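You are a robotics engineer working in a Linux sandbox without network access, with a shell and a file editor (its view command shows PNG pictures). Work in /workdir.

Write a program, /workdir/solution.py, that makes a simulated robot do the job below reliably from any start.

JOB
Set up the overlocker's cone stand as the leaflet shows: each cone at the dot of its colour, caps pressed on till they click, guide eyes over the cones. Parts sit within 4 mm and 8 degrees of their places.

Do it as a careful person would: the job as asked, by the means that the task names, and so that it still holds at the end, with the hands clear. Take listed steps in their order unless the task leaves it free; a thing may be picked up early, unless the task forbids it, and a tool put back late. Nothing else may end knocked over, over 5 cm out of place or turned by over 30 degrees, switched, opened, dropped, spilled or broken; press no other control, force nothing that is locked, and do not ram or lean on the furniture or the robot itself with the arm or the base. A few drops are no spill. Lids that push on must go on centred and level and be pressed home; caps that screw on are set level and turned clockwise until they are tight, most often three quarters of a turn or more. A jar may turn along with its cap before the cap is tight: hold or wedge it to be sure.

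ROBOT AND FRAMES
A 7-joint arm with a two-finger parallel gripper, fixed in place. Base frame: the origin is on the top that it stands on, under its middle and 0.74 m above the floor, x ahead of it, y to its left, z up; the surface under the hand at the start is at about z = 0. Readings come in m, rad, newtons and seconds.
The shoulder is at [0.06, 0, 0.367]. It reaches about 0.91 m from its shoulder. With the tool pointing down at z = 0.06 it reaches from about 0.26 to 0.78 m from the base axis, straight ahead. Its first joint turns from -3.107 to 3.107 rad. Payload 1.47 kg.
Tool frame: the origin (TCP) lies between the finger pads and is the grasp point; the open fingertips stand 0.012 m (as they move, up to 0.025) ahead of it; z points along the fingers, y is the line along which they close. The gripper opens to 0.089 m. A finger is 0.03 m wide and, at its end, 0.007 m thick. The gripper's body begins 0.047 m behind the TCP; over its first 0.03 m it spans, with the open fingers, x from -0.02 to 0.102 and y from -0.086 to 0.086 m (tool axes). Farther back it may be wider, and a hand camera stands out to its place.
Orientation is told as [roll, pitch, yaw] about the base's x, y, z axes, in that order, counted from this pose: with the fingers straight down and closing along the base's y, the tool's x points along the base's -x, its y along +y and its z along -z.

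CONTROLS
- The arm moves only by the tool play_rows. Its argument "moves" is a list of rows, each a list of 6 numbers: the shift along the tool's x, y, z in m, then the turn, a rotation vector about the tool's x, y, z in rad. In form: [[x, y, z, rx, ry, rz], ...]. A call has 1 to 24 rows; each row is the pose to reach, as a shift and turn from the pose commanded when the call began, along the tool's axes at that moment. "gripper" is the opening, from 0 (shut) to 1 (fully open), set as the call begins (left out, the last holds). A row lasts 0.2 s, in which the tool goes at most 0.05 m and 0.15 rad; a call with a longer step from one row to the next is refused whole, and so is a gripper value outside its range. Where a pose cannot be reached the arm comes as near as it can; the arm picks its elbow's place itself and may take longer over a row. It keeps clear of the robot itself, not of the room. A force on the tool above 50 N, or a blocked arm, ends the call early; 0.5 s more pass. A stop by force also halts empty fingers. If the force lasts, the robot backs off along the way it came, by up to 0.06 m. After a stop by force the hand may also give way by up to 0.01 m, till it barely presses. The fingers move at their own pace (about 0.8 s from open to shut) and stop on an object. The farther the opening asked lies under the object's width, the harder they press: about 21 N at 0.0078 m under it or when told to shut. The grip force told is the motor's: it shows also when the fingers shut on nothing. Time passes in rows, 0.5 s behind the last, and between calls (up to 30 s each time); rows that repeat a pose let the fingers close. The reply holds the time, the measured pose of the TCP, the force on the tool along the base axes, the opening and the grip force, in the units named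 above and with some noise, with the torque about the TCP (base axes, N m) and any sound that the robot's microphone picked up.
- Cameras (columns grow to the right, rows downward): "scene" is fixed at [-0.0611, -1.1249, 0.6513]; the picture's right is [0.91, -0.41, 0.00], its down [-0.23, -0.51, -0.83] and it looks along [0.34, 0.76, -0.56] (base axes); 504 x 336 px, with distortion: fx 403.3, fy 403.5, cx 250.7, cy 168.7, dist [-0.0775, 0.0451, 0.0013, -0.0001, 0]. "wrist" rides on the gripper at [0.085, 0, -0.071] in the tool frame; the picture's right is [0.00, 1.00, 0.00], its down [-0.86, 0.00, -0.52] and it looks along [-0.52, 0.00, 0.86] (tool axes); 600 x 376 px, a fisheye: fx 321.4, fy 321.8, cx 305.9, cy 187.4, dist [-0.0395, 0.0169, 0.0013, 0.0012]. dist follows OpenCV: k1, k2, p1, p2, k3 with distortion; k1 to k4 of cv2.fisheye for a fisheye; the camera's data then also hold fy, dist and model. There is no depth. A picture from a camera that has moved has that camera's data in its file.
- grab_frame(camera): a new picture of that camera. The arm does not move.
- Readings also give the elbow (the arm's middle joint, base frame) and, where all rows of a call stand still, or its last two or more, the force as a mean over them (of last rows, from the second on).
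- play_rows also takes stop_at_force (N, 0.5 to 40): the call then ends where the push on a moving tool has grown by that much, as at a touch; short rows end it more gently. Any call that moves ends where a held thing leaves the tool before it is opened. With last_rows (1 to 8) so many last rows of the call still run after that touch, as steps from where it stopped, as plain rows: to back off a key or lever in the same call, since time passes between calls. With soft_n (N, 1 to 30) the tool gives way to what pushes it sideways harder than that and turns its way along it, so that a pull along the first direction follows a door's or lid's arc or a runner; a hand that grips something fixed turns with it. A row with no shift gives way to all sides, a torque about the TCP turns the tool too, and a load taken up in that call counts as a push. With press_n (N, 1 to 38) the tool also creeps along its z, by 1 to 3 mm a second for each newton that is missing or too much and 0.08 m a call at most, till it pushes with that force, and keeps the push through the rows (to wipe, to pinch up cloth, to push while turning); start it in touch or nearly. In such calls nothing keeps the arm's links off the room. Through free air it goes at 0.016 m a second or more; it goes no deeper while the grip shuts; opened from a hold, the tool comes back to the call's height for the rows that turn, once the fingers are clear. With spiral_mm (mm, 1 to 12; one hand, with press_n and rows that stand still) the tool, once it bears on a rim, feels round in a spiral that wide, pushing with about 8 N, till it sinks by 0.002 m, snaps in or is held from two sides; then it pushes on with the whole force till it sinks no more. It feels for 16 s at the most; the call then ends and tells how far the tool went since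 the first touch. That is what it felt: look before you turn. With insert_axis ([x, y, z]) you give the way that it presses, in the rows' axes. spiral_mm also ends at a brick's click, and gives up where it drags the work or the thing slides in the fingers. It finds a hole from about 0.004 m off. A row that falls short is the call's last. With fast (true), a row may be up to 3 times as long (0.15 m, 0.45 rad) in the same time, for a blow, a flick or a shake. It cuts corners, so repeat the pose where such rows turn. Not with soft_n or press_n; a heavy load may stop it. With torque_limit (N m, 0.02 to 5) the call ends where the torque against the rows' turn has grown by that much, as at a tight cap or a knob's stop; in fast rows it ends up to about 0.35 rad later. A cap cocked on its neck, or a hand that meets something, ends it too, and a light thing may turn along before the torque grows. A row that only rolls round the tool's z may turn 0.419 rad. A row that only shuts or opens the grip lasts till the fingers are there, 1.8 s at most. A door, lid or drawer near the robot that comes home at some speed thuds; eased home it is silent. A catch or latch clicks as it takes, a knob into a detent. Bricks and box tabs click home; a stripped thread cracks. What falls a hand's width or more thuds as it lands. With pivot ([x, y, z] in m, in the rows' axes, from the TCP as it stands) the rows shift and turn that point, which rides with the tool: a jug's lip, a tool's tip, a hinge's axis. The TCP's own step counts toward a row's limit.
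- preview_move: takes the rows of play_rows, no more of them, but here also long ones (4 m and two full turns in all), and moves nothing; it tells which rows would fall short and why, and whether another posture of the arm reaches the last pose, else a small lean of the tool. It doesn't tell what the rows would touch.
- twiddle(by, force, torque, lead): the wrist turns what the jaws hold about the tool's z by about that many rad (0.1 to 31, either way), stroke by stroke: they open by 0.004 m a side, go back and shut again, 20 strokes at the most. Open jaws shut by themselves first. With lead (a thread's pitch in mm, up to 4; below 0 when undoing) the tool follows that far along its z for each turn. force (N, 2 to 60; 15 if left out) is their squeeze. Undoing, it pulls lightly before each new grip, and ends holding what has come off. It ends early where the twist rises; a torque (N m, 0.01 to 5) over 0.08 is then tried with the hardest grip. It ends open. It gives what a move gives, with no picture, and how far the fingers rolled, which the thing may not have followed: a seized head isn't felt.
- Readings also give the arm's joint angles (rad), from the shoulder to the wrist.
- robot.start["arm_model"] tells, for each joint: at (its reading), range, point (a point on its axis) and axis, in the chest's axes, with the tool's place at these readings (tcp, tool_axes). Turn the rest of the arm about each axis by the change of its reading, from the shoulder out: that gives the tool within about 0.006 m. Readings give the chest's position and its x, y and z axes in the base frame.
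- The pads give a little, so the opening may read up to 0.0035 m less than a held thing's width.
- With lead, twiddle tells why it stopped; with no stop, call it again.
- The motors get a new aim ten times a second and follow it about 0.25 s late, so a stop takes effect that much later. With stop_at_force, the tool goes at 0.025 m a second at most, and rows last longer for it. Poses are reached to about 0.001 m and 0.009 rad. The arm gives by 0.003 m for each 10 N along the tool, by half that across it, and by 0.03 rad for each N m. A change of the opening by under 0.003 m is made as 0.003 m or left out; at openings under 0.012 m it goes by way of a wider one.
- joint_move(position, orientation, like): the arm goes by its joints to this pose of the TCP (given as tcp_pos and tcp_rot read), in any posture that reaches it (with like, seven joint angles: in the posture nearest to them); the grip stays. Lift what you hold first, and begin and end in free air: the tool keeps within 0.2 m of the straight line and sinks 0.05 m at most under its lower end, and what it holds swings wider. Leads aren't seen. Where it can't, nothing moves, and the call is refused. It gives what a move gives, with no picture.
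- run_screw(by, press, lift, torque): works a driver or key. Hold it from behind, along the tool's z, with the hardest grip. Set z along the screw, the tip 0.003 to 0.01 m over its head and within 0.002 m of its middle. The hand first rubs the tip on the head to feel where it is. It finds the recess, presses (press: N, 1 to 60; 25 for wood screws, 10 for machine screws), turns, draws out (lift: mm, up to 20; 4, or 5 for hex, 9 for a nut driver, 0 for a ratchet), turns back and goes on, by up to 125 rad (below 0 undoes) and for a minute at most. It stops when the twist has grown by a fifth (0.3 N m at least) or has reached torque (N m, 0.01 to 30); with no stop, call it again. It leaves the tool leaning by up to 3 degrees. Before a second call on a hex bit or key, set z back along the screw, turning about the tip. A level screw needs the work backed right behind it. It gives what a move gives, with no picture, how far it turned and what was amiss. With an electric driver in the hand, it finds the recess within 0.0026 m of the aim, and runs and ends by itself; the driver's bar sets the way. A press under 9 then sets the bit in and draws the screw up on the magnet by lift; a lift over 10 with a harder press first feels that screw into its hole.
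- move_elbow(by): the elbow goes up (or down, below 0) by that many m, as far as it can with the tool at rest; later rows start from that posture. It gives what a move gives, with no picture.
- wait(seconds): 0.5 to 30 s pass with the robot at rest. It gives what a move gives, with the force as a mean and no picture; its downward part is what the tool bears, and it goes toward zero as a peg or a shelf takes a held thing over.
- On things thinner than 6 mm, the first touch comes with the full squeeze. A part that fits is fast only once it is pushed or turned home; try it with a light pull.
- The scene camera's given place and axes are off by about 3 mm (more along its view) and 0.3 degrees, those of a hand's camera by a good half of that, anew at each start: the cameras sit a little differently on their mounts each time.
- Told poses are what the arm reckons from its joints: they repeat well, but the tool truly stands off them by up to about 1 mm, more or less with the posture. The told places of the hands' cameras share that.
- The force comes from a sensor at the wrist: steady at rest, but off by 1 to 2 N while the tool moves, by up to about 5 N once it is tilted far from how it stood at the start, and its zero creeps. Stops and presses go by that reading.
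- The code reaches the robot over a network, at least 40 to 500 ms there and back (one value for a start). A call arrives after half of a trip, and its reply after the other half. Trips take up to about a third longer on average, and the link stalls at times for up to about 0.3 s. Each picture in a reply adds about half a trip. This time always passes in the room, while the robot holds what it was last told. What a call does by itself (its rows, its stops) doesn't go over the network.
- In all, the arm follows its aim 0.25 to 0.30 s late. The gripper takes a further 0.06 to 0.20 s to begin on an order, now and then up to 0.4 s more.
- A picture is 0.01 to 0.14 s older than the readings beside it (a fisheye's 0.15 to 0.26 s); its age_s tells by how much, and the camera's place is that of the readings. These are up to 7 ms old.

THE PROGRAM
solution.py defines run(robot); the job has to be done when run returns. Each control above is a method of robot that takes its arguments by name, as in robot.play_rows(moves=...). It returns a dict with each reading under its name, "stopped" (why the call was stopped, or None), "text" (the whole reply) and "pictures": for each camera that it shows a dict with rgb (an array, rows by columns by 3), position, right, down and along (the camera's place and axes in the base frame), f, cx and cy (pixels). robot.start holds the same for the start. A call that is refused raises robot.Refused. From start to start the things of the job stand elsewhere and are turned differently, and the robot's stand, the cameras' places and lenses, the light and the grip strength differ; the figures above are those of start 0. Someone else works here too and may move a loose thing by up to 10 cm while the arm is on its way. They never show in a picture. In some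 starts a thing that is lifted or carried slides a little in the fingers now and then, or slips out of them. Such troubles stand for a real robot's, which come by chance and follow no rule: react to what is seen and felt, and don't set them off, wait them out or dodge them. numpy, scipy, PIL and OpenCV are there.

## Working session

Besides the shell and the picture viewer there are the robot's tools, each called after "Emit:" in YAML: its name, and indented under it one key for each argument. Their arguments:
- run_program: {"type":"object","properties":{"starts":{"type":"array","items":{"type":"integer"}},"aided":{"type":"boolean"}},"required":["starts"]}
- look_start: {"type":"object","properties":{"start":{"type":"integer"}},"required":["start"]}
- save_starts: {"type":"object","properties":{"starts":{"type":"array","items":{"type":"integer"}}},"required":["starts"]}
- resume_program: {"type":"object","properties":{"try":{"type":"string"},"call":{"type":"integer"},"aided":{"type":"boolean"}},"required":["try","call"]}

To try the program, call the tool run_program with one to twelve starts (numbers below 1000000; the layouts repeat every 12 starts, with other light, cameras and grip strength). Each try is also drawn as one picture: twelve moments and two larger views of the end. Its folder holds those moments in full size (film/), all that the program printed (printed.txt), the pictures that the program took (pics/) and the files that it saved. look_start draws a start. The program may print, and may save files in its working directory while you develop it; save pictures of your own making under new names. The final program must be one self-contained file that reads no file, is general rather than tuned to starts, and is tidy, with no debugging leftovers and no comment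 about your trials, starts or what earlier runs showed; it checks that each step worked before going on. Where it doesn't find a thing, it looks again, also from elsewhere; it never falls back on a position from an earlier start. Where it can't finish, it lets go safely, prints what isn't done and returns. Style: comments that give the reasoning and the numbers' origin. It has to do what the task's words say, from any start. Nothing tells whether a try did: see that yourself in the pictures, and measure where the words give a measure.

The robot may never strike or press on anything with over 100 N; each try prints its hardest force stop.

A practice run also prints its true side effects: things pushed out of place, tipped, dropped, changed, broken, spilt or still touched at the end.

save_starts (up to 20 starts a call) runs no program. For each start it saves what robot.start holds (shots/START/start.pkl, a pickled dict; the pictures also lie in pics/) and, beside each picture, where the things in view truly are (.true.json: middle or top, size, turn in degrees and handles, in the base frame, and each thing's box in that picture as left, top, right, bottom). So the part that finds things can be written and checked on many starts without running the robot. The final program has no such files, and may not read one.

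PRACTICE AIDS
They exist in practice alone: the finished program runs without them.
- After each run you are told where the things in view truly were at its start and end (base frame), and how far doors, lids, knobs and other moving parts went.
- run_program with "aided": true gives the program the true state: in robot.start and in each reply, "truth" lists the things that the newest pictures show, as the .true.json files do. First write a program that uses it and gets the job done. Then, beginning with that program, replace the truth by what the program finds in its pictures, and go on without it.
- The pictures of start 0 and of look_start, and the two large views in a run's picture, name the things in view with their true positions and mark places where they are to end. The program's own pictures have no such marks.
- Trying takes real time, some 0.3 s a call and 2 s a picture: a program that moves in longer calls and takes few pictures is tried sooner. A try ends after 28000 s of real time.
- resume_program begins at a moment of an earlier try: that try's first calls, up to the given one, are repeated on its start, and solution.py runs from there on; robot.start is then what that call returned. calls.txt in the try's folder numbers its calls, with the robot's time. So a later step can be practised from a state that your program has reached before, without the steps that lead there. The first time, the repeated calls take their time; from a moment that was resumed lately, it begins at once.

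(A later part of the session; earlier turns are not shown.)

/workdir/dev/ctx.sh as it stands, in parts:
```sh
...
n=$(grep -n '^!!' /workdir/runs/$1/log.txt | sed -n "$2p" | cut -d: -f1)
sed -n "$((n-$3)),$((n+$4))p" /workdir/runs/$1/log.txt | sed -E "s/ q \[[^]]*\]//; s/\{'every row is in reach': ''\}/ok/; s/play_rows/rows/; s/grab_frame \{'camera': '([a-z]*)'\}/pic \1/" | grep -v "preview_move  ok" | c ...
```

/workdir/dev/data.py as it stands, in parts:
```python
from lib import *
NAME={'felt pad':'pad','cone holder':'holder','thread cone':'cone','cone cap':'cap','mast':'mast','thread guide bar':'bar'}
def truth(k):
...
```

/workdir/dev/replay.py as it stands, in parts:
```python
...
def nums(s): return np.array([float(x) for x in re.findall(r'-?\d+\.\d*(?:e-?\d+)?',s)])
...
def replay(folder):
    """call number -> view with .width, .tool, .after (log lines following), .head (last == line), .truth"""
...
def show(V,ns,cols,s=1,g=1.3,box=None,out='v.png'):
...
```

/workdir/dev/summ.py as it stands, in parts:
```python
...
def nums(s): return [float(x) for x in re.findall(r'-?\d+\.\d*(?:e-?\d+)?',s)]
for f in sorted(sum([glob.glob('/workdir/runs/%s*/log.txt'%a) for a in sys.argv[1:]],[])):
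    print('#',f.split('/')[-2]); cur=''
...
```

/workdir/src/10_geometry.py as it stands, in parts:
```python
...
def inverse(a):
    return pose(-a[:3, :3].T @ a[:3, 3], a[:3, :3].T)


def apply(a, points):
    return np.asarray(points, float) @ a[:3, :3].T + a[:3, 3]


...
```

View /workdir/dev/v.png

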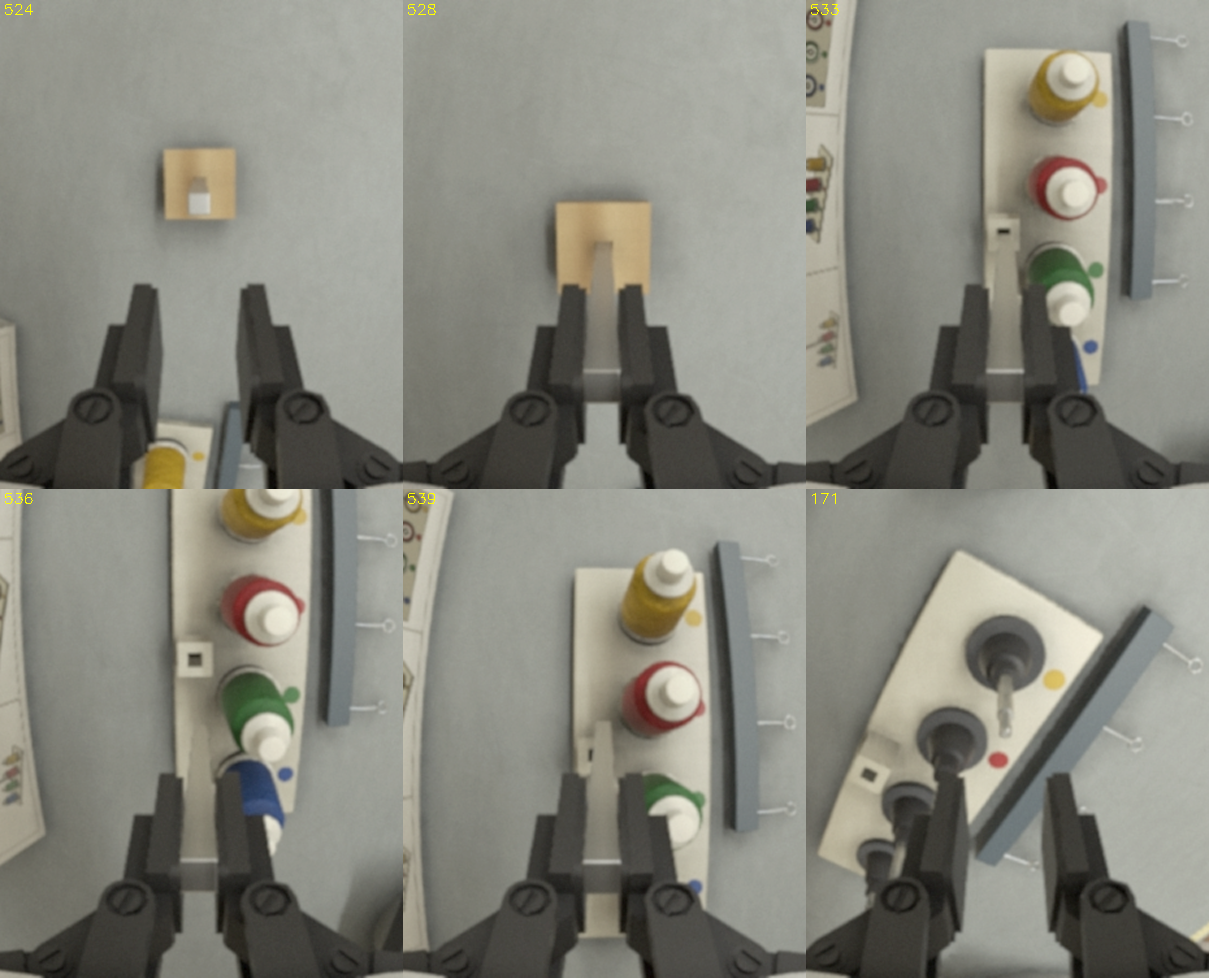

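```bash
cd /workdir && awk '/== fetch bar/{f=1} f' runs/009_start2/log.txt | sed -n 17,64p | sed -E "s/ q \[[^]]*\]//; s/play_rows/rows/; s/\{'stop_at_force': 3.0\}/feel/; s/stopped in row ([0-9]+): the force on the tool changed.*/touch \1/; s/; the commanded[^{]*//; s/'stopped in row.*//" | grep -v -E "preview|^(foot|spiral)" | cut -c1-290; grep -h -o -E "stopped in row [0-9]+: [^;{]*" runs/009_*/log.txt | sed -E 's/row [0-9]+/row N/' | sort | uniq -c
```

```text
== place bar [ 0.5551 -0.0811  0.2002] [-0.1657  0.5032  0.2331 -0.6368 -0.0046  0.0148] foot 0.2002005790849507
  405 grab_frame {'camera': 'wrist'} 
in hand: support 0.75 seen 0.29 px 0.5 [ 0.1977  0.1606 -0.0842] [-0.0094  0.0004  0.0002]
sight stand support 1.00 seen 0.12 [ -0.3962   0.1415  -0.0565  13.7893 -10.0564   0.3495]
pin off [-0.3453 -0.0223 -0.1896]
  406 rows 2  795.0 [0.5565, -0.0837, 0.2519] [-0.017, 0.0, 2.342] F [0.4, -0.5, -0.4] w 0.02 24.6  
  407 rows 10 feel 796.7 [0.5568, -0.0834, 0.2482] [-0.017, 0.0, 2.342] F [0.5, -0.5, 0.7] w 0.02 24.1 touch 5
  408 rows 4 {'press_n': 5, 'spiral_mm': 4} 814.0 [0.5577, -0.0843, 0.2481] [-0.015, 0.0, 2.33] F [0.37, -0.47, 4.63] w 0.02 24.3  {'the tool went since the first touch': [0.0004, -0.0008, 0.0]}
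  409 rows 8 feel 815.3 [0.5572, -0.0842, 0.2481] [-0.016, -0.002, 2.339] F [0.4, -0.3, 0.7] w 0.02 24.2 touch 3
  410 rows 4 {'press_n': 5, 'spiral_mm': 4} 832.7 [0.5577, -0.0855, 0.2482] [-0.017, 0.0, 2.33] F [0.31, -0.43, 4.66] w 0.02 24.2  {'the tool went since the first touch': [0.0005, -0.0013, 0.0]}
  411 rows 8 feel 834.0 [0.5572, -0.0853, 0.2482] [-0.018, 0.0, 2.338] F [0.3, -0.4, 0.9] w 0.02 24.1 touch 3
  412 rows 4 {'press_n': 12, 'spiral_mm': 4} 851.4 [0.5582, -0.0864, 0.248] [-0.019, 0.002, 2.335] F [0.09, -0.33, 7.84] w 0.02 24.7  {'the tool went since the first touch': [0.0005, -0.0005, 0.0]}
  413 rows 8 feel 852.7 [0.5577, -0.0863, 0.2481] [-0.016, -0.002, 2.337] F [0.4, -0.4, 1.1] w 0.02 23.9 touch 3
  414 rows 4  854.3 [0.556, -0.0866, 0.2717] [-0.016, 0.0, 2.337] F [0.4, -0.4, -0.1] w 0.02 24.3  
  416 rows 5  856.3 [0.5565, -0.0827, 0.2669] [-0.01, 0.007, 2.346] F [0.33, -0.42, -0.18] w 0.02 24.9  
== place bar [ 0.5551 -0.0811  0.2002] [-0.1657  0.5032  0.2331 -0.6368 -0.0046  0.0148] foot 0.2002005790849507
  417 grab_frame {'camera': 'wrist'} 
in hand: support 0.76 seen 0.29 px 0.3 [0.0961 0.0973 0.0045] [-0.0058  0.0006  0.0001]
sight stand support 1.00 seen 0.12 [ -0.393    0.1427   0.0045  13.6556 -15.0312   1.5645]
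pin off [-0.4426 -0.0485 -0.4088]
  418 rows 2  858.0 [0.5561, -0.0832, 0.2521] [-0.01, 0.007, 2.344] F [0.3, -0.4, -0.1] w 0.02 24.3  
  419 rows 10 feel 859.5 [0.5564, -0.0834, 0.2482] [-0.011, 0.005, 2.346] F [0.4, -0.5, 1.0] w 0.02 24.8 touch 4
  420 rows 4 {'press_n': 5, 'spiral_mm': 4} 876.9 [0.5573, -0.0844, 0.248] [-0.019, 0.01, 2.337] F [0.09, -0.41, 4.9] w 0.02 24.1  {'the tool went since the first touch': [0.0001, -0.001, 0.0]}
  421 rows 8 feel 878.1 [0.5564, -0.0849, 0.2482] [-0.016, 0.007, 2.346] F [0.2, -0.5, 1.0] w 0.02 24.8 touch 3
  422 rows 4 {'press_n': 5, 'spiral_mm': 4} 895.5 [0.5568, -0.0852, 0.2482] [-0.016, 0.009, 2.332] F [0.03, -0.26, 4.88] w 0.02 24.6  {'the tool went since the first touch': [-0.0004, -0.0003, 0.0]}
  423 rows 8 feel 896.9 [0.5569, -0.0859, 0.2485] [-0.016, 0.009, 2.34] F [0.1, -0.4, 1.3] w 0.02 24.9 touch 3
  424 rows 4 {'press_n': 12, 'spiral_mm': 4} 914.2 [0.5571, -0.0869, 0.2483] [-0.017, 0.014, 2.326] F [-0.1, -0.16, 7.88] w 0.02 24.7  {'the tool went since the first touch': [-0.0005, -0.0005, 0.0]}
  425 rows 8 feel 915.5 [0.5559, -0.0864, 0.2482] [-0.014, 0.01, 2.343] F [0.2, -0.1, 1.2] w 0.02 24.2 touch 3
  426 rows 4  917.1 [0.5549, -0.0864, 0.2719] [-0.014, 0.012, 2.343] F [0.2, -0.3, -0.1] w 0.02 24.9  
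  428 rows 5  919.1 [0.5566, -0.0826, 0.2667] [-0.011, 0.0, 2.342] F [0.26, -0.37, -0.06] w 0.02 24.2  
== place bar [ 0.5551 -0.0811  0.2002] [-0.1657  0.5032  0.2331 -0.6368 -0.0046  0.0148] foot 0.2002005790849507
  429 grab_frame {'camera': 'wrist'} 
     10 stopped in row N: it sank and bears again, or is held from two sides
     63 stopped in row N: the force on the tool changed by as much as was asked
      3 stopped in row N: the held thing left the tool
```

```bash
cd /workdir/dev && python3 - <<'E'
from replay import *
V=replay('009_start2')
print(list(V.info)[-12:])
show(V,[391,394,398,405,429,435],3,1.3,box=(150,0,460,376))
E
```

```text
[379, 385, 391, 394, 398, 402, 405, 417, 429, 435, 438, 443]
```

View /workdir/dev/v.png

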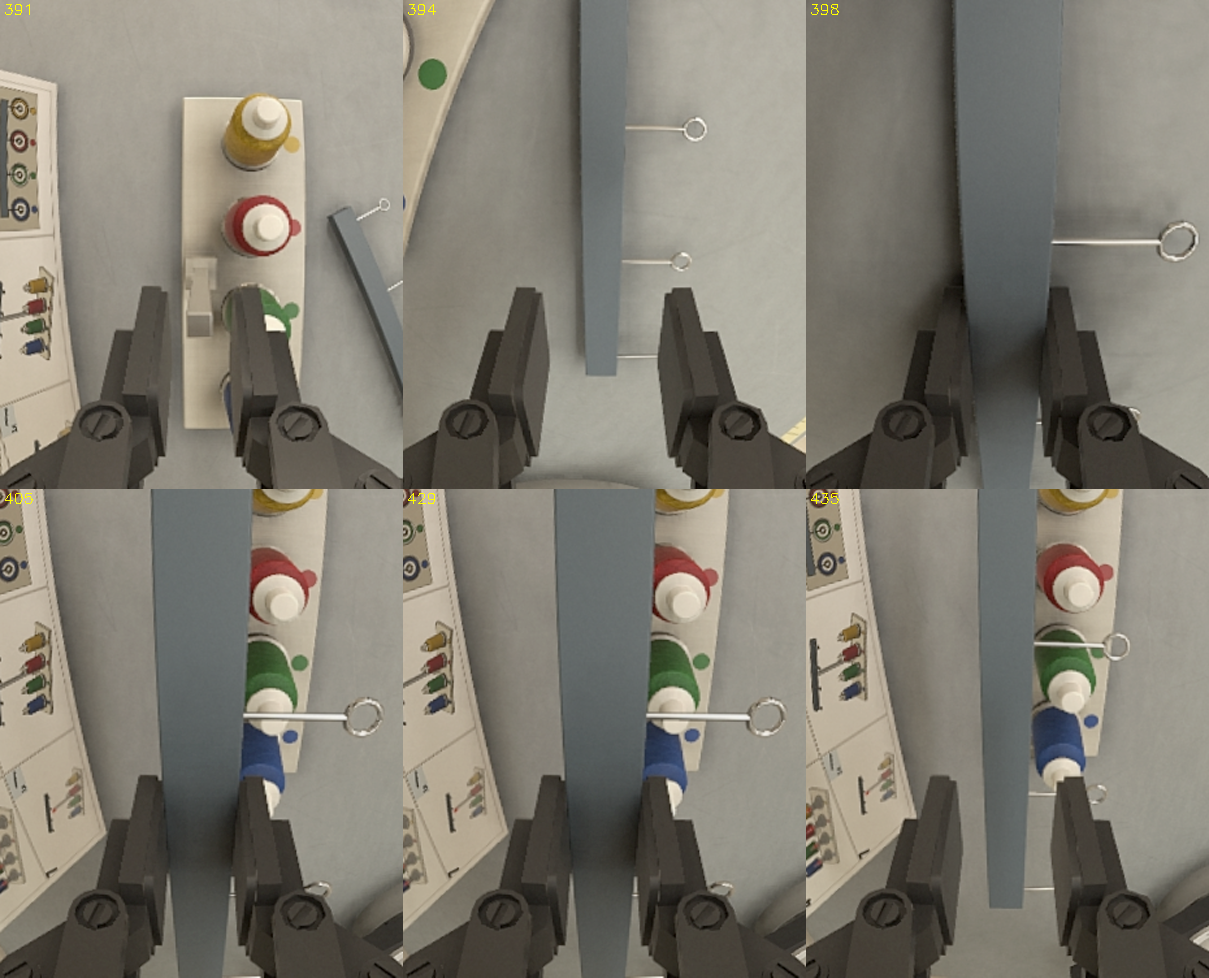

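```bash
cd /workdir && awk '/== fetch bar/{f=1} f' runs/009_start2/log.txt | sed -n 65,80p | sed -E "s/ q \[[^]]*\]//; s/play_rows/rows/" | cut -c1-170; grep -h "left the tool" runs/009_*/log.txt | cut -c1-150;  grep -l "left the tool" runs/009_*/log.txt
```

```text
in hand: support 0.80 seen 0.30 px 0.3 [-0.1051  0.0831  0.0901] [-0.0049 -0.0023 -0.0002]
sight stand support 1.00 seen 0.12 [ -0.3174   0.3739   0.2664  15.7812 -19.7845   1.8577]
pin off [-0.4604  0.1539 -0.4619]
  430 rows 2  920.8 [0.5561, -0.083, 0.2524] [-0.011, 0.0, 2.342] F [0.4, -0.4, -0.1] w 0.02 24.2  
  431 rows 10 {'stop_at_force': 3.0} 923.5 [0.5566, -0.0827, 0.2343] [-0.012, 0.0, 2.342] F [0.3, -0.3, 2.6] w 0.02 24.2  
  432 rows 2 {'stop_at_force': 3.0} 924.8 [0.5561, -0.0827, 0.2343] [-0.014, 0.002, 2.341] F [0.4, -0.3, 1.6] w 0.02 24.2 stopped in row 2: the force on the tool changed 
foot [0.1952 0.1746 1.2537]
  433 rows 2 {'gripper': 0.313} 926.4 [0.5561, -0.0827, 0.2342] [-0.016, 0.002, 2.339] F [0.41, -0.39, 0.74] w 0.0275 0.0  
  434 rows 5  928.1 [0.5559, -0.0833, 0.2943] [-0.016, 0.002, 2.339] F [0.13, -0.3, 0.81] w 0.0275 0.1  
  435 grab_frame {'camera': 'wrist'} 
seated ('bar', None) support 0.82 seen 0.59 [ 0.4228 -0.1812 -0.0307] 0.007602104931348256
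  436 preview_move  {'every row is in reach': ''}
  437 rows 14  932.3 [0.5601, -0.0639, 0.3224] [-0.002, 0.375, 1.304] F [-0.01, 0.69, -0.77] w 0.0275 0.0  
  438 grab_frame {'camera': 'wrist'} 
  439 preview_move  {'would fall short': 'row 22, 23, 24 (row 22: joint 7 at its end (1 is at the shoulder); short by 0.002 m and 0.733 rad; another posture of the arm re
no route False [-0.3363  0.5048  0.3227  1.7048 -0.3778  0.    ]
  69 play_rows 13  128.2 [0.6505, -0.2208, 0.2004] [0.007, -0.003, 3.042] F [0.1, 0.2, -0.2] w 0.04 0.0 q [-0.14  0.69 -0.29  1.46  0.21  1.03 -0.38] 
  60 play_rows 4 {'press_n': 5, 'spiral_mm': 4} 114.8 [0.2971, -0.3119, 0.1193] [0.003, -0.005, 2.091] F [-0.75, 0.07, 4.96] w 0.0424 4.8 q [-0.74  0.
  71 play_rows 2 {'gripper': 0.454} 144.8 [0.3441, -0.6502, 0.0274] [0.0, 0.201, 2.093] F [-0.47, 0.18, 1.17] w 0.0437 12.9 q [-1.07  1.15 -0.14  1.2 
runs/009_start2/log.txt
runs/009_start3/log.txt
```

```bash
cd /workdir/dev && cat > t_slide.py <<'E'
from replay import *
NM={'pad':'felt pad','holder':'cone holder','cone':'thread cone','cap':'cone cap','mast':'mast','bar':'guide bar'}
for f in sorted(sum([glob.glob('/workdir/runs/%s*'%a) for a in sys.argv[1:]],[])):
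    V=replay(f); out=[]
    for n,(fn,cam,w,tool,head,after,T) in V.info.items():
        if after and after[0].startswith('in hand') and T:
            kind=head.split()[2]; th=[t for t in (T['things'] if isinstance(T,dict) else T) if NM[kind] in t['name']]
            if not th: continue
            t=min(th,key=lambda t:np.linalg.norm(np.array(t['centre'])-tool[:3,3])); c=apply(inverse(tool),t['centre'])*1e3
            if 'first' in after[0]: ref=c; p0=tool[2,0]
            elif np.linalg.norm(c-ref)>1.8: out.append('%d %s tilt %.2f true %s t%d | fit %s'%(n,kind,p0,(c-ref).round(1),t['tilt'],nums(after[0])[2:].round(2)))
    print(f[-10:],*out,sep='\n  ')
E
python3 t_slide.py 009; cd ..; grep -h "spiral_mm" runs/009_*/log.txt | grep -o -E "w 0.0[0-9]+|first touch': \[[^]]*\]" | paste - - | grep "w 0.04" | cut -c1-60 | tr '\n' ';'; echo; grep -B3 -A3 -E "^  (60|71) play" runs/009_start3/log.txt | sed -E "s/ q \[[^]]*\]//; s/play_rows/rows/" | cut -c1-230
```

```text
009_start1
009_start2
  286 cap tilt -0.34 true [-133.4  -54.9  191.1] t0 | fit [ 0.6  -0.05  0.24  0.11 -0.    0.    0.  ]
  333 cap tilt -0.48 true [-84.1 -10.   87.3] t0 | fit [ 0.7  -0.62  0.21  0.66  0.   -0.01 -0.  ]
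  402 bar tilt -0.00 true [ 0.2 -0.4  6.5] t0 | fit [ 5.7  -1.69  0.04  4.73 -0.01 -0.   -0.  ]
  405 bar tilt -0.00 true [ 0.5 -0.4  5.6] t1 | fit [ 0.5   0.2   0.16 -0.08 -0.01  0.    0.  ]
  417 bar tilt -0.00 true [ 0.5 -0.5  5.6] t1 | fit [ 0.3   0.1   0.1   0.   -0.01  0.    0.  ]
  429 bar tilt -0.00 true [ 0.1 -1.   6.4] t1 | fit [ 0.3  -0.11  0.08  0.09 -0.   -0.   -0.  ]
009_start3
  436 cap tilt -0.20 true [-113.9 -103.   159.8] t0 | fit [ 1.4  -0.58 -0.33 -0.24 -0.   -0.03  0.  ]
  483 cap tilt -0.48 true [-37.7 -35.9  62.7] t0 | fit [ 1.1  -1.72  0.34  1.56 -0.   -0.03  0.  ]
  539 mast tilt 0.36 true [1.8 0.8 0.4] t13 | fit [64.1  83.67  0.22  7.96 -0.    0.44  0.01]
w 0.042	first touch': [-0.0012, -0.0003, -0.0543];w 0.0423	first touch': [-0.0008, 0.0, -0.0569];w 0.0428	first touch': [-0.0003, 0.0002, -0.0437];w 0.0423	first touch': [-0.001, 0.0006, -0.0548];first touch': [-0.0014, -0.0005, -0.0019]	w 0.0423;first touch': [-0.0012, -0.0001, -0.0557]	w 0.0423;first touch': [-0.0058, -0.0006, 0.0]	w 0.0423;first touch': [-0.0005, -0.0005, 0.0]	w 0.042;first touch': [-0.001, 0.001, -0.0415]	w 0.0424;first touch': [-0.0016, 0.0022, -0.0038]	w 0.042;first touch': [0.0006, -0.0002, -0.0506]	w 0.0424;first touch': [-0.0002, 0.0003, -0.0457]	w 0.0424;
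  58 rows 2  106.6 [0.298, -0.3144, 0.1457] [0.0, -0.003, 2.094] F [0.0, 0.0, 0.6] w 0.042 5.6  
  59 rows 13 {'stop_at_force': 3.0} 110.1 [0.299, -0.3142, 0.1229] [0.0, -0.002, 2.094] F [-0.1, -0.1, 0.8] w 0.042 5.6 stopped in row 13: the force on the tool changed by as much as was asked; the commanded pose now lies on the r
foot [ 0.683   0.0732 47.4992]
  60 rows 4 {'press_n': 5, 'spiral_mm': 4} 114.8 [0.2971, -0.3119, 0.1193] [0.003, -0.005, 2.091] F [-0.75, 0.07, 4.96] w 0.0424 4.8 stopped in row 4: the held thing left the tool; the commanded pose is now the measured one {'the 
spiral [-1.3205  2.4011 43.8991]
  61 rows 11 {'stop_at_force': 3.0} 115.9 [0.2972, -0.3121, 0.1191] [0.002, -0.005, 2.089] F [-0.3, -0.7, 0.5] w 0.0424 6.3 stopped in row 2: the force on the tool changed by as much as was asked; the commanded pose now lies on th
foot [-1.1987  2.2137 43.699 ]
--
   confirm pad [ 0.3422 -0.648 ] moved 0.6 1 support 0.78 like 0.73
  69 rows 2  138.9 [0.3385, -0.6417, 0.0767] [-0.005, 0.201, 2.093] F [-0.4, -0.2, 0.0] w 0.0636 0.1  
  70 rows 13 {'stop_at_force': 4} 142.2 [0.3441, -0.6509, 0.0274] [-0.005, 0.201, 2.093] F [-0.3, -0.2, -0.1] w 0.0636 0.0  
  71 rows 2 {'gripper': 0.454} 144.8 [0.3441, -0.6502, 0.0274] [0.0, 0.201, 2.093] F [-0.47, 0.18, 1.17] w 0.0437 12.9 stopped in row 2: the held thing left the tool; the commanded pose is now the measured one {'stopped in row 2':
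  72 grab_frame {'camera': 'wrist'} 
in hand first: support 0.77 seen 0.79 [-2.2752  0.7148  2.7229] [ 0.0029 -0.049  -0.0003]
  73 rows 5  146.7 [0.3378, -0.6401, 0.0902] [0.0, 0.201, 2.093] F [-0.4, -0.2, -0.2] w 0.0424 6.0  
```

```bash
cd /workdir && ls -la . src dev && wc -l src/*.py && cat dev/build.sh dev/sub.py && cat src/10_geometry.py src/20_shapes.py
```

```text
.:
total 112
drwxr-xr-x  8 agent agent  4096 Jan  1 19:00 .
drwxr-xr-x 22 root  root   4096 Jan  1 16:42 ..
drwxr-xr-x  3 agent agent  4096 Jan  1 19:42 dev
drwxr-xr-x  2 agent agent  4096 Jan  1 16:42 pics
drwxr-xr-x 23 agent agent  4096 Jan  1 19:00 runs
drwxr-xr-x 14 agent agent  4096 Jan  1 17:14 shots
-rw-r--r--  1 agent agent 79510 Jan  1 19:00 solution.py
drwxr-xr-x  2 agent agent  4096 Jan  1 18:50 src
drwxr-xr-x  3 agent agent  4096 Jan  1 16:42 start0

dev:
total 14044
drwxr-xr-x 3 agent agent    4096 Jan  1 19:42 .
drwxr-xr-x 8 agent agent    4096 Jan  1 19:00 ..
-rw-r--r-- 1 agent agent    2083 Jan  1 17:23 base.py
-rw-r--r-- 1 agent agent    3984 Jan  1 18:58 bench0.pkl
-rw-r--r-- 1 agent agent    3984 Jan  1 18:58 bench1.pkl
-rw-r--r-- 1 agent agent    3984 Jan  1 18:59 bench10.pkl
-rw-r--r-- 1 agent agent    3984 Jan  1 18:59 bench11.pkl
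-rw-r--r-- 1 agent agent    3984 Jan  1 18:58 bench2.pkl
-rw-r--r-- 1 agent agent    3984 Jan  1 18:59 bench3.pkl
-rw-r--r-- 1 agent agent    3984 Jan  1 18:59 bench4.pkl
-rw-r--r-- 1 agent agent    3984 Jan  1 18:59 bench5.pkl
-rw-r--r-- 1 agent agent    3984 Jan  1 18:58 bench6.pkl
-rw-r--r-- 1 agent agent    3984 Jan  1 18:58 bench7.pkl
-rw-r--r-- 1 agent agent    3984 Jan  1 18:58 bench8.pkl
-rw-r--r-- 1 agent agent    3984 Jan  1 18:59 bench9.pkl
-rwxr-xr-x 1 agent agent     145 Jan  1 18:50 build.sh
-rw-r--r-- 1 agent agent    8637 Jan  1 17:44 calib.pkl
-rw-r--r-- 1 agent agent    6058 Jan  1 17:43 calib.py
-rw-r--r-- 1 agent agent    2171 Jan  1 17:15 cam.py
-rw-r--r-- 1 agent agent    1513 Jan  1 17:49 colours.py
-rw-r--r-- 1 agent agent     708 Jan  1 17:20 crop.py
-rwxr-xr-x 1 agent agent     353 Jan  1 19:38 ctx.sh
-rw-r--r-- 1 agent agent  233928 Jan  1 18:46 d_cap.png
-rw-r--r-- 1 agent agent  648567 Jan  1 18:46 d_cone.png
-rw-r--r-- 1 agent agent  332352 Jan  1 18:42 d_holder.png
-rw-r--r-- 1 agent agent  393035 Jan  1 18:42 d_pad.png
-rw-r--r-- 1 agent agent     543 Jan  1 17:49 data.py
-rw-r--r-- 1 agent agent    1853 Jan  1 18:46 dims.py
-rw-r--r-- 1 agent agent    7251 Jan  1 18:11 exp_job.py
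-rw-r--r-- 1 agent agent    1101 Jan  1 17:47 exp_survey.py
-rw-r--r-- 1 agent agent     723 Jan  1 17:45 iktest.py
-rw-r--r-- 1 agent agent     571 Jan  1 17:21 kin.py
-rw-r--r-- 1 agent agent    1624 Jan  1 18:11 lib.py
-rw-r--r-- 1 agent agent     718 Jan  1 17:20 mont.py
-rw-r--r-- 1 agent agent     893 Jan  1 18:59 o1.txt
-rw-r--r-- 1 agent agent     894 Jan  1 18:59 o2.txt
-rw-r--r-- 1 agent agent    1990 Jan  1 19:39 replay.py
-rw-r--r-- 1 agent agent 1318311 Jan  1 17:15 scene0.png
-rw-r--r-- 1 agent agent 3097197 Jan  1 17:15 scene_all.png
drwxr-xr-x 2 agent agent    4096 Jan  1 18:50 src_run008
-rw-r--r-- 1 agent agent    2066 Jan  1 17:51 stands.pkl
-rw-r--r-- 1 agent agent     158 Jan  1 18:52 sub.py
-rw-r--r-- 1 agent agent     993 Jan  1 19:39 summ.py
-rw-r--r-- 1 agent agent     824 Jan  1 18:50 t_det.py
-rw-r--r-- 1 agent agent     802 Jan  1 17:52 t_leaf.py
-rw-r--r-- 1 agent agent     843 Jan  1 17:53 t_leaf2.py
-rw-r--r-- 1 agent agent     565 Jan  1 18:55 t_miss.py
-rw-r--r-- 1 agent agent    1217 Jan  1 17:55 t_parts.py
-rw-r--r-- 1 agent agent    1407 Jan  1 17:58 t_plan.py
-rw-r--r-- 1 agent agent    1363 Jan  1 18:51 t_seat.py
-rw-r--r-- 1 agent agent     579 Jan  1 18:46 t_show.py
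-rw-r--r-- 1 agent agent     887 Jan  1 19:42 t_slide.py
-rw-r--r-- 1 agent agent    1049 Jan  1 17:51 t_spot.py
-rw-r--r-- 1 agent agent    1572 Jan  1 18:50 tail_log.py
-rw-r--r-- 1 agent agent 1504165 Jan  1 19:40 v.png
-rw-r--r-- 1 agent agent 1203519 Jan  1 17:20 v2.png
-rw-r--r-- 1 agent agent 1549304 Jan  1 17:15 wrist0.png
-rw-r--r-- 1 agent agent 3864781 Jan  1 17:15 wrist_all.png

src:
total 100
drwxr-xr-x 2 agent agent  4096 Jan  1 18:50 .
drwxr-xr-x 8 agent agent  4096 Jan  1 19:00 ..
-rw-r--r-- 1 agent agent  9096 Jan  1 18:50 10_geometry.py
-rw-r--r-- 1 agent agent  4773 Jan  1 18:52 20_shapes.py
-rw-r--r-- 1 agent agent 10416 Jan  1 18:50 30_camera.py
-rw-r--r-- 1 agent agent  3899 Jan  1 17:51 35_spotting.py
-rw-r--r-- 1 agent agent  6924 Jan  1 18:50 40_kinematics.py
-rw-r--r-- 1 agent agent  3871 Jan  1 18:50 50_arm.py
-rw-r--r-- 1 agent agent 15211 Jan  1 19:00 60_bench.py
-rw-r--r-- 1 agent agent  6767 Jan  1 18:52 70_planning.py
-rw-r--r-- 1 agent agent 16981 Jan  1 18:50 80_job.py
  216 src/10_geometry.py
   78 src/20_shapes.py
  195 src/30_camera.py
   69 src/35_spotting.py
  129 src/40_kinematics.py
   83 src/50_arm.py
  249 src/60_bench.py
  118 src/70_planning.py
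  348 src/80_job.py
 1485 total
#!/bin/sh
cd /workdir && cat src/*.py dev/tail_log.py > solution.py && python3 -m py_compile solution.py && rm -rf __pycache__ && wc solution.py
def sub(f,a,b):
    f='/workdir/src/'+f if '/' not in f else f
    s=open(f).read(); assert s.count(a)==1,(f,a,s.count(a)); open(f,'w').write(s.replace(a,b))
import contextlib
import heapq
import itertools

import cv2
import numpy as np
from scipy import ndimage
from scipy.spatial.transform import Rotation

UP = np.array([0.0, 0.0, 1.0])


# ---------------------------------------------------------------- poses (4 x 4 matrices)

def pose(position=(0, 0, 0), rotation=np.eye(3)):
    out = np.eye(4)
    out[:3, :3], out[:3, 3] = rotation, position
    return out


def inverse(a):
    return pose(-a[:3, :3].T @ a[:3, 3], a[:3, :3].T)


def apply(a, points):
    return np.asarray(points, float) @ a[:3, :3].T + a[:3, 3]


def shifted(a, by):
    return pose(a[:3, 3] + by, a[:3, :3])


def turn(x=0.0, y=0.0, z=0.0):
    return Rotation.from_rotvec([x, y, z]).as_matrix()


def rotvec(rotation):
    return Rotation.from_matrix(rotation).as_rotvec()


def gap(a, b):
    """Distance and angle between two poses."""
    return np.linalg.norm(a[:3, 3] - b[:3, 3]), np.linalg.norm(rotvec(a[:3, :3].T @ b[:3, :3]))


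def wrap(angle, period=2 * np.pi):
    return (angle + period / 2) % period - period / 2


def heading(vector):
    return np.arctan2(vector[1], vector[0])


def unit(vector):
    return vector / (np.linalg.norm(vector, axis=-1, keepdims=True) + 1e-12)


def lean_of(a):
    """Angle between the z axis of a pose and the vertical."""
    return np.arccos(np.clip(a[2, 2], -1, 1))


# ---------------------------------------------------------------- solids

def circle(centre, radius, spacing):
    """Points and tangents along a level circle."""
    count = int(np.clip(2 * np.pi * radius / spacing, 10, 72))
    angle = (np.arange(count) + 0.5) * 2 * np.pi / count
    out = np.c_[np.cos(angle), np.sin(angle), 0 * angle]
    return np.asarray(centre) + radius * out, np.cross(UP, out)


def line(a, b, spacing):
    """Points and tangents along a straight edge, short of its ends, where edges blur together."""
    a, b = np.asarray(a, float), np.asarray(b, float)
    count = int(np.clip(np.linalg.norm(b - a) / spacing, 2, 50))
    share = (np.arange(count) + 1.0) / (count + 1)
    return a + share[:, None] * (b - a), np.tile(unit(b - a), (count, 1))


class Round:
    """A cylinder or cut cone along z. `rims` says which of its two rims show as clean edges; a `domed` top
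    shows one only on its far side, against what lies behind."""

    def __init__(self, z0, z1, r0, r1=None, at=(0.0, 0.0), rims=(True, True), domed=False):
        self.z0, self.z1, self.r0, self.r1 = z0, z1, r0, r0 if r1 is None else r1
        self.at, self.rims, self.domed = np.array([at[0], at[1], 0.0]), rims, domed
        self.slope = (self.r1 - self.r0) / (z1 - z0)

    def edges(self, eye, spacing):
        ends = ((self.z0, self.r0), (self.z1, self.r1))
        found = [circle(self.at + z * UP, r, spacing) for (z, r), shows in zip(ends, self.rims) if shows]
        eye = eye - self.at
        cosine = (self.r0 + self.slope * (eye[2] - self.z0)) / (np.hypot(eye[0], eye[1]) + 1e-9)
        if self.domed:
            points, tangents = found.pop()
            far = unit((points - self.at)[:, :2]) @ unit(eye[:2]) < cosine
            found.append((points[far], tangents[far]))
        if abs(cosine) < 1 and self.z1 - self.z0 > 2 * spacing:
            for angle in heading(eye) + np.array([-1, 1]) * np.arccos(cosine):
                out = np.array([np.cos(angle), np.sin(angle), 0])
                found.append(line(*(self.at + z * UP + r * out for z, r in ends), spacing))
        return found

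    def blocks(self, start, way, grow):
        """Which of the segments start + t * way, 0 < t < 1, pass through the solid."""
        start = start - self.at
        rise = np.where(np.abs(way[:, 2]) < 1e-9, 1e-9, way[:, 2])
        ends = (np.array([[self.z0 - grow], [self.z1 + grow]]) - start[:, 2]) / rise
        first, last = np.maximum(ends.min(0), 0), np.minimum(ends.max(0), 1)
        radius, widening = self.r0 + grow + self.slope * (start[:, 2] - self.z0), self.slope * way[:, 2]
        a = (way[:, :2] ** 2).sum(1) - widening ** 2
        b = (start[:, :2] * way[:, :2]).sum(1) - radius * widening
        c = (start[:, :2] ** 2).sum(1) - radius ** 2
        t = np.array([first, last, np.clip(-b / np.where(np.abs(a) < 1e-12, 1e-12, a), first, last)])
        return (first < last) & ((a * t * t + 2 * b * t + c).min(0) < 0)

    def distance(self, points):
        points = points - self.at
        z = points[..., 2]
        radius = self.r0 + self.slope * (np.clip(z, self.z0, self.z1) - self.z0)
        side, end = np.hypot(points[..., 0], points[..., 1]) - radius, np.maximum(self.z0 - z, z - self.z1)
        return np.hypot(np.maximum(side, 0), np.maximum(end, 0)) + np.minimum(np.maximum(side, end), 0)

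    def skin(self, spacing):
        count = max(2, int((self.z1 - self.z0) / spacing) + 1)
        rings = zip(np.linspace(self.z0, self.z1, count), np.linspace(self.r0, self.r1, count))
        return np.vstack([circle(self.at + z * UP, r, spacing)[0] for z, r in rings])


class Box:
    """A box between two corners. `foot` says whether its four lower edges show cleanly."""

    def __init__(self, low, high, foot=True):
        self.low, self.high, self.foot = np.minimum(low, high), np.maximum(low, high), foot

    def edges(self, eye, spacing):
        found = []
        for axis, a, b in itertools.product(range(3), (self.low, self.high), (self.low, self.high)):
            ends = np.array([self.low, self.high])
            ends[:, (axis + 1) % 3], ends[:, (axis + 2) % 3] = a[(axis + 1) % 3], b[(axis + 2) % 3]
            if self.foot or ends[1, 2] > self.low[2]:
                found.append(line(*ends, spacing))
        return found

    def blocks(self, start, way, grow):
        way = np.where(np.abs(way) < 1e-9, 1e-9, way)
        ends = np.array([(self.low - grow - start) / way, (self.high + grow - start) / way])
        return np.maximum(ends.min(0).max(1), 0) < np.minimum(ends.max(0).min(1), 1)

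    def distance(self, points):
        out = np.maximum(self.low - points, points - self.high)
        return np.linalg.norm(np.maximum(out, 0), axis=-1) + np.minimum(out.max(-1), 0)

    def skin(self, spacing):
        axes = [np.linspace(a, b, max(2, int(np.ceil((b - a) / spacing)) + 1)) for a, b in zip(self.low, self.high)]
        points = np.stack(np.meshgrid(*axes), -1).reshape(-1, 3)
        return points[self.distance(points) > -1e-9]


class Shape:
    """Solids, and flat marks on them: (centre, radius or half side, is it round)."""

    def __init__(self, solids, marks=(), unseen=()):
        self.solids, self.marks, self.unseen = list(solids), list(marks), list(unseen)
        self.skin = np.vstack([solid.skin(0.008) for solid in self.solids + self.unseen])
        self.centre = (self.skin.min(0) + self.skin.max(0)) / 2
        self.radius = np.linalg.norm(self.skin - self.centre, axis=1).max()

    def edges(self, eye, spacing):
        """Points and tangents of the edges that the shape does not itself hide from the eye."""
        found = [edge for solid in self.solids for edge in solid.edges(eye, spacing)]
        for centre, size, is_round in self.marks:
            if is_round:
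                found.append(circle(centre, size, spacing / 2))
            else:
                corners = np.asarray(centre) + size * np.array([[1, 1, 0], [-1, 1, 0], [-1, -1, 0], [1, -1, 0]])
                found += [line(corners[i - 1], corners[i], spacing / 2) for i in range(4)]
        points, tangents = (np.vstack(column) for column in zip(*found))
        # The sight line starts 1 mm off the edge and the solids are shrunk a hair, so no edge hides itself.
        start = points + 0.001 * unit(eye - points)
        shown = ~np.any([solid.blocks(start, eye - start, -0.00005) for solid in self.solids], 0)
        return points[shown], tangents[shown]

    def blocks(self, start, way, grow):
        return np.any([solid.blocks(start, way, grow) for solid in self.solids + self.unseen], 0)

    def distance(self, points):
        return np.min([solid.distance(points) for solid in self.solids + self.unseen], 0)


class Squeezed(Shape):
    """A soft shape whose outline the fingers have pressed to this share of its width along y."""

    def __init__(self, shape, share):
        super().__init__(shape.solids, shape.marks)
        self.scale = np.array([1, share, 1])

    def edges(self, eye, spacing):
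        points, tangents = super().edges(eye / self.scale, spacing)
        return points * self.scale, unit(tangents * self.scale)


def hidden(points, eye, blockers, grow):
    """Which points are hidden from the eye by any of the (shape, pose) pairs, grown by a margin."""
    out = np.zeros(len(points), bool)
    way = eye - points
    for shape, where in blockers:
        to_centre = apply(where, shape.centre) - points
        along = np.clip((to_centre * way).sum(1) / (way * way).sum(1), 0, 1)
        near = np.linalg.norm(to_centre - along[:, None] * way, axis=1) < shape.radius + grow
        if near.any():
            out[near] |= shape.blocks(apply(inverse(where), points[near]), way[near] @ where[:3, :3], grow)
    return out


# ---------------------------------------------------------------- the kit
# Sizes come from fitting these shapes to close pictures of the parts (good to about 0.3 mm). Each part has
# its origin in the middle of its foot. The stand's origin is on the table under the middle of the pin row,
# with x along the row and y towards the mast's socket.

PIN_X = (-0.108, -0.036, 0.036, 0.108)
PLATE_TOP, PIN_SHOULDER, PIN_TOP = 0.0142, 0.0991, 0.1151
DOT_Y, DOT_RADIUS = -0.0365, 0.0072
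SOCKET_Y, SOCKET_TOP = 0.042, 0.046
CAP_HEIGHT, MAST_LENGTH, MAST_REST, BLOCK_TOP = 0.02, 0.2, 0.006, 0.03

STAND = Shape(
    [Box((-0.1497, -0.048, 0.003), (0.1497, 0.0573, 0.0129), foot=False),
     Box((-0.012, SOCKET_Y - 0.012, PLATE_TOP), (0.012, SOCKET_Y + 0.012, SOCKET_TOP))]
    + [solid for x in PIN_X for solid in (
        Round(PLATE_TOP, PIN_SHOULDER, 0.0037, at=(x, 0)),
        Round(PIN_SHOULDER, PIN_TOP - 0.001, 0.00257, at=(x, 0), rims=(False, False)),
        Round(PIN_TOP - 0.001, PIN_TOP, 0.00257, 0.0016, at=(x, 0), rims=(False, True)))],
    [((0, SOCKET_Y, SOCKET_TOP), 0.0051, False)] + [((x, DOT_Y, PLATE_TOP), DOT_RADIUS, True) for x in PIN_X])

SHAPES = {
    "pad": Shape([Round(0, 0.0072, 0.0248)], [((0, 0, 0.0078), 0.0041, True)]),
    "holder": Shape([Round(0, 0.0238, 0.0162, 0.0109), Round(0.0238, 0.0378, 0.0077)],
                    [((0, 0, 0.0378), 0.0041, True)]),
    "cone": Shape([Round(0, 0.0042, 0.0251, rims=(False, True)),
                   Round(0.0042, 0.0644, 0.0227, 0.0204, rims=(False, True), domed=True),
                   Round(0.0644, 0.0683, 0.0194, 0.0084, rims=(False, False)), Round(0.0683, 0.0756, 0.0084)],
                  [((0, 0, 0.0756), 0.0045, True)]),
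    "cap": Shape([Round(0, 0.0024, 0.015), Round(0.0024, 0.019, 0.008, rims=(False, False)),
                  Round(0.019, CAP_HEIGHT, 0.008, 0.0074, rims=(False, True))]),
    "mast": Shape([Box((-0.0048, -0.0048, 0), (0.0048, 0.0048, MAST_LENGTH))]),
    # The wire eyes reach 42 mm towards -y, like the pins from the socket; their rings are too thin to fit.
    "bar": Shape([Box((-0.1216, -0.0099, 0), (0.1216, 0.0099, 0.0177), foot=False)]
                 + [Box((x - 0.001, -0.035, 0.013), (x + 0.001, -0.0099, 0.0145), foot=False) for x in PIN_X],
                 unseen=[Round(0.013, 0.015, 0.007, at=(x, -SOCKET_Y)) for x in PIN_X]),
    "block": Shape([Box((-0.03, -0.03, 0), (0.03, 0.03, BLOCK_TOP), foot=False)]),
}
# The leaflet is an A3 card that leans back by 30 degrees; its origin is the middle of its lower edge. Its
# place is found to about 8 mm, so the hand keeps clear of a slab that much larger.
LEAFLET_LEAN = 0.52
LEAFLET = Shape([Box((-0.21, 0, 0), (0.21, 0.001, 0.297))], unseen=[Box((-0.218, -0.006, 0), (0.218, 0.04, 0.305))])

# ---------------------------------------------------------------- the robot's own shape

AXIS = np.array([0.06, 0.0, 0.0])
# The black board that the arm stands on, its pedestal, the arm's column and the pole behind it.
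MOUNT = Shape([Box((-0.137, -0.130, 0.066), (0.135, 0.177, 0.108)), Round(0, 0.066, 0.118),
               Round(0.108, 0.122, 0.064, at=AXIS), Round(0.122, 0.42, 0.05, at=AXIS),
               Round(0.108, 1.2, 0.04, at=(-0.1, 0.14))])
FULL_OPENING = 0.0889
CAMERA_AT, CAMERA_LOOKS = np.array([0.085, 0, -0.071]), unit(np.array([-0.516, 0, 0.856]))


def fingertip(opening):
    """How far the fingertips stand ahead of the TCP: they swing on 55 mm links, upright at a 17.8 mm gap."""
    return np.sqrt(0.055 ** 2 - (opening / 2 - 0.0089) ** 2) - 0.03


def fingers(opening):
    """Both fingers with their links, in the tool frame."""
    half, tip = opening / 2, fingertip(opening)
    spans = ((0.016, half, half + 0.007, tip - 0.039, tip),
             (0.012, half, half + 0.011, tip - 0.039, tip - 0.014),
             (0.016, half + 0.003, half + 0.020, tip - 0.055, tip - 0.037),
             (0.016, min(0.014, half), half + 0.012, -0.08, tip - 0.05),
             (0.009, half + 0.003, half + 0.034, tip - 0.068, tip - 0.047),
             (0.007, 0.03, half + 0.042, -0.098, tip - 0.062))
    return Shape([Box((-x, side * y0, z0), (x, side * y1, z1)) for x, y0, y1, z0, z1 in spans for side in (-1, 1)])


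# Palm, housing, wrist, the box on the hand's back, and the camera with its strut (tool frame).
HAND = Shape([Box((-0.021, -0.04, -0.08), (0.021, 0.04, -0.047)), Box((-0.03, -0.048, -0.11), (0.03, 0.048, -0.075)),
              Box((-0.037, -0.048, -0.15), (0.037, 0.048, -0.1)), Round(-0.25, -0.15, 0.042),
              Box((-0.057, -0.02, -0.128), (-0.03, 0.02, -0.082)),
              Box((0.073, -0.013, -0.1), (0.106, 0.013, -0.064)),
              Box((0.03, -0.006, -0.14), (0.06, 0.006, -0.108)), Box((0.055, -0.006, -0.12), (0.085, 0.006, -0.088))])
```

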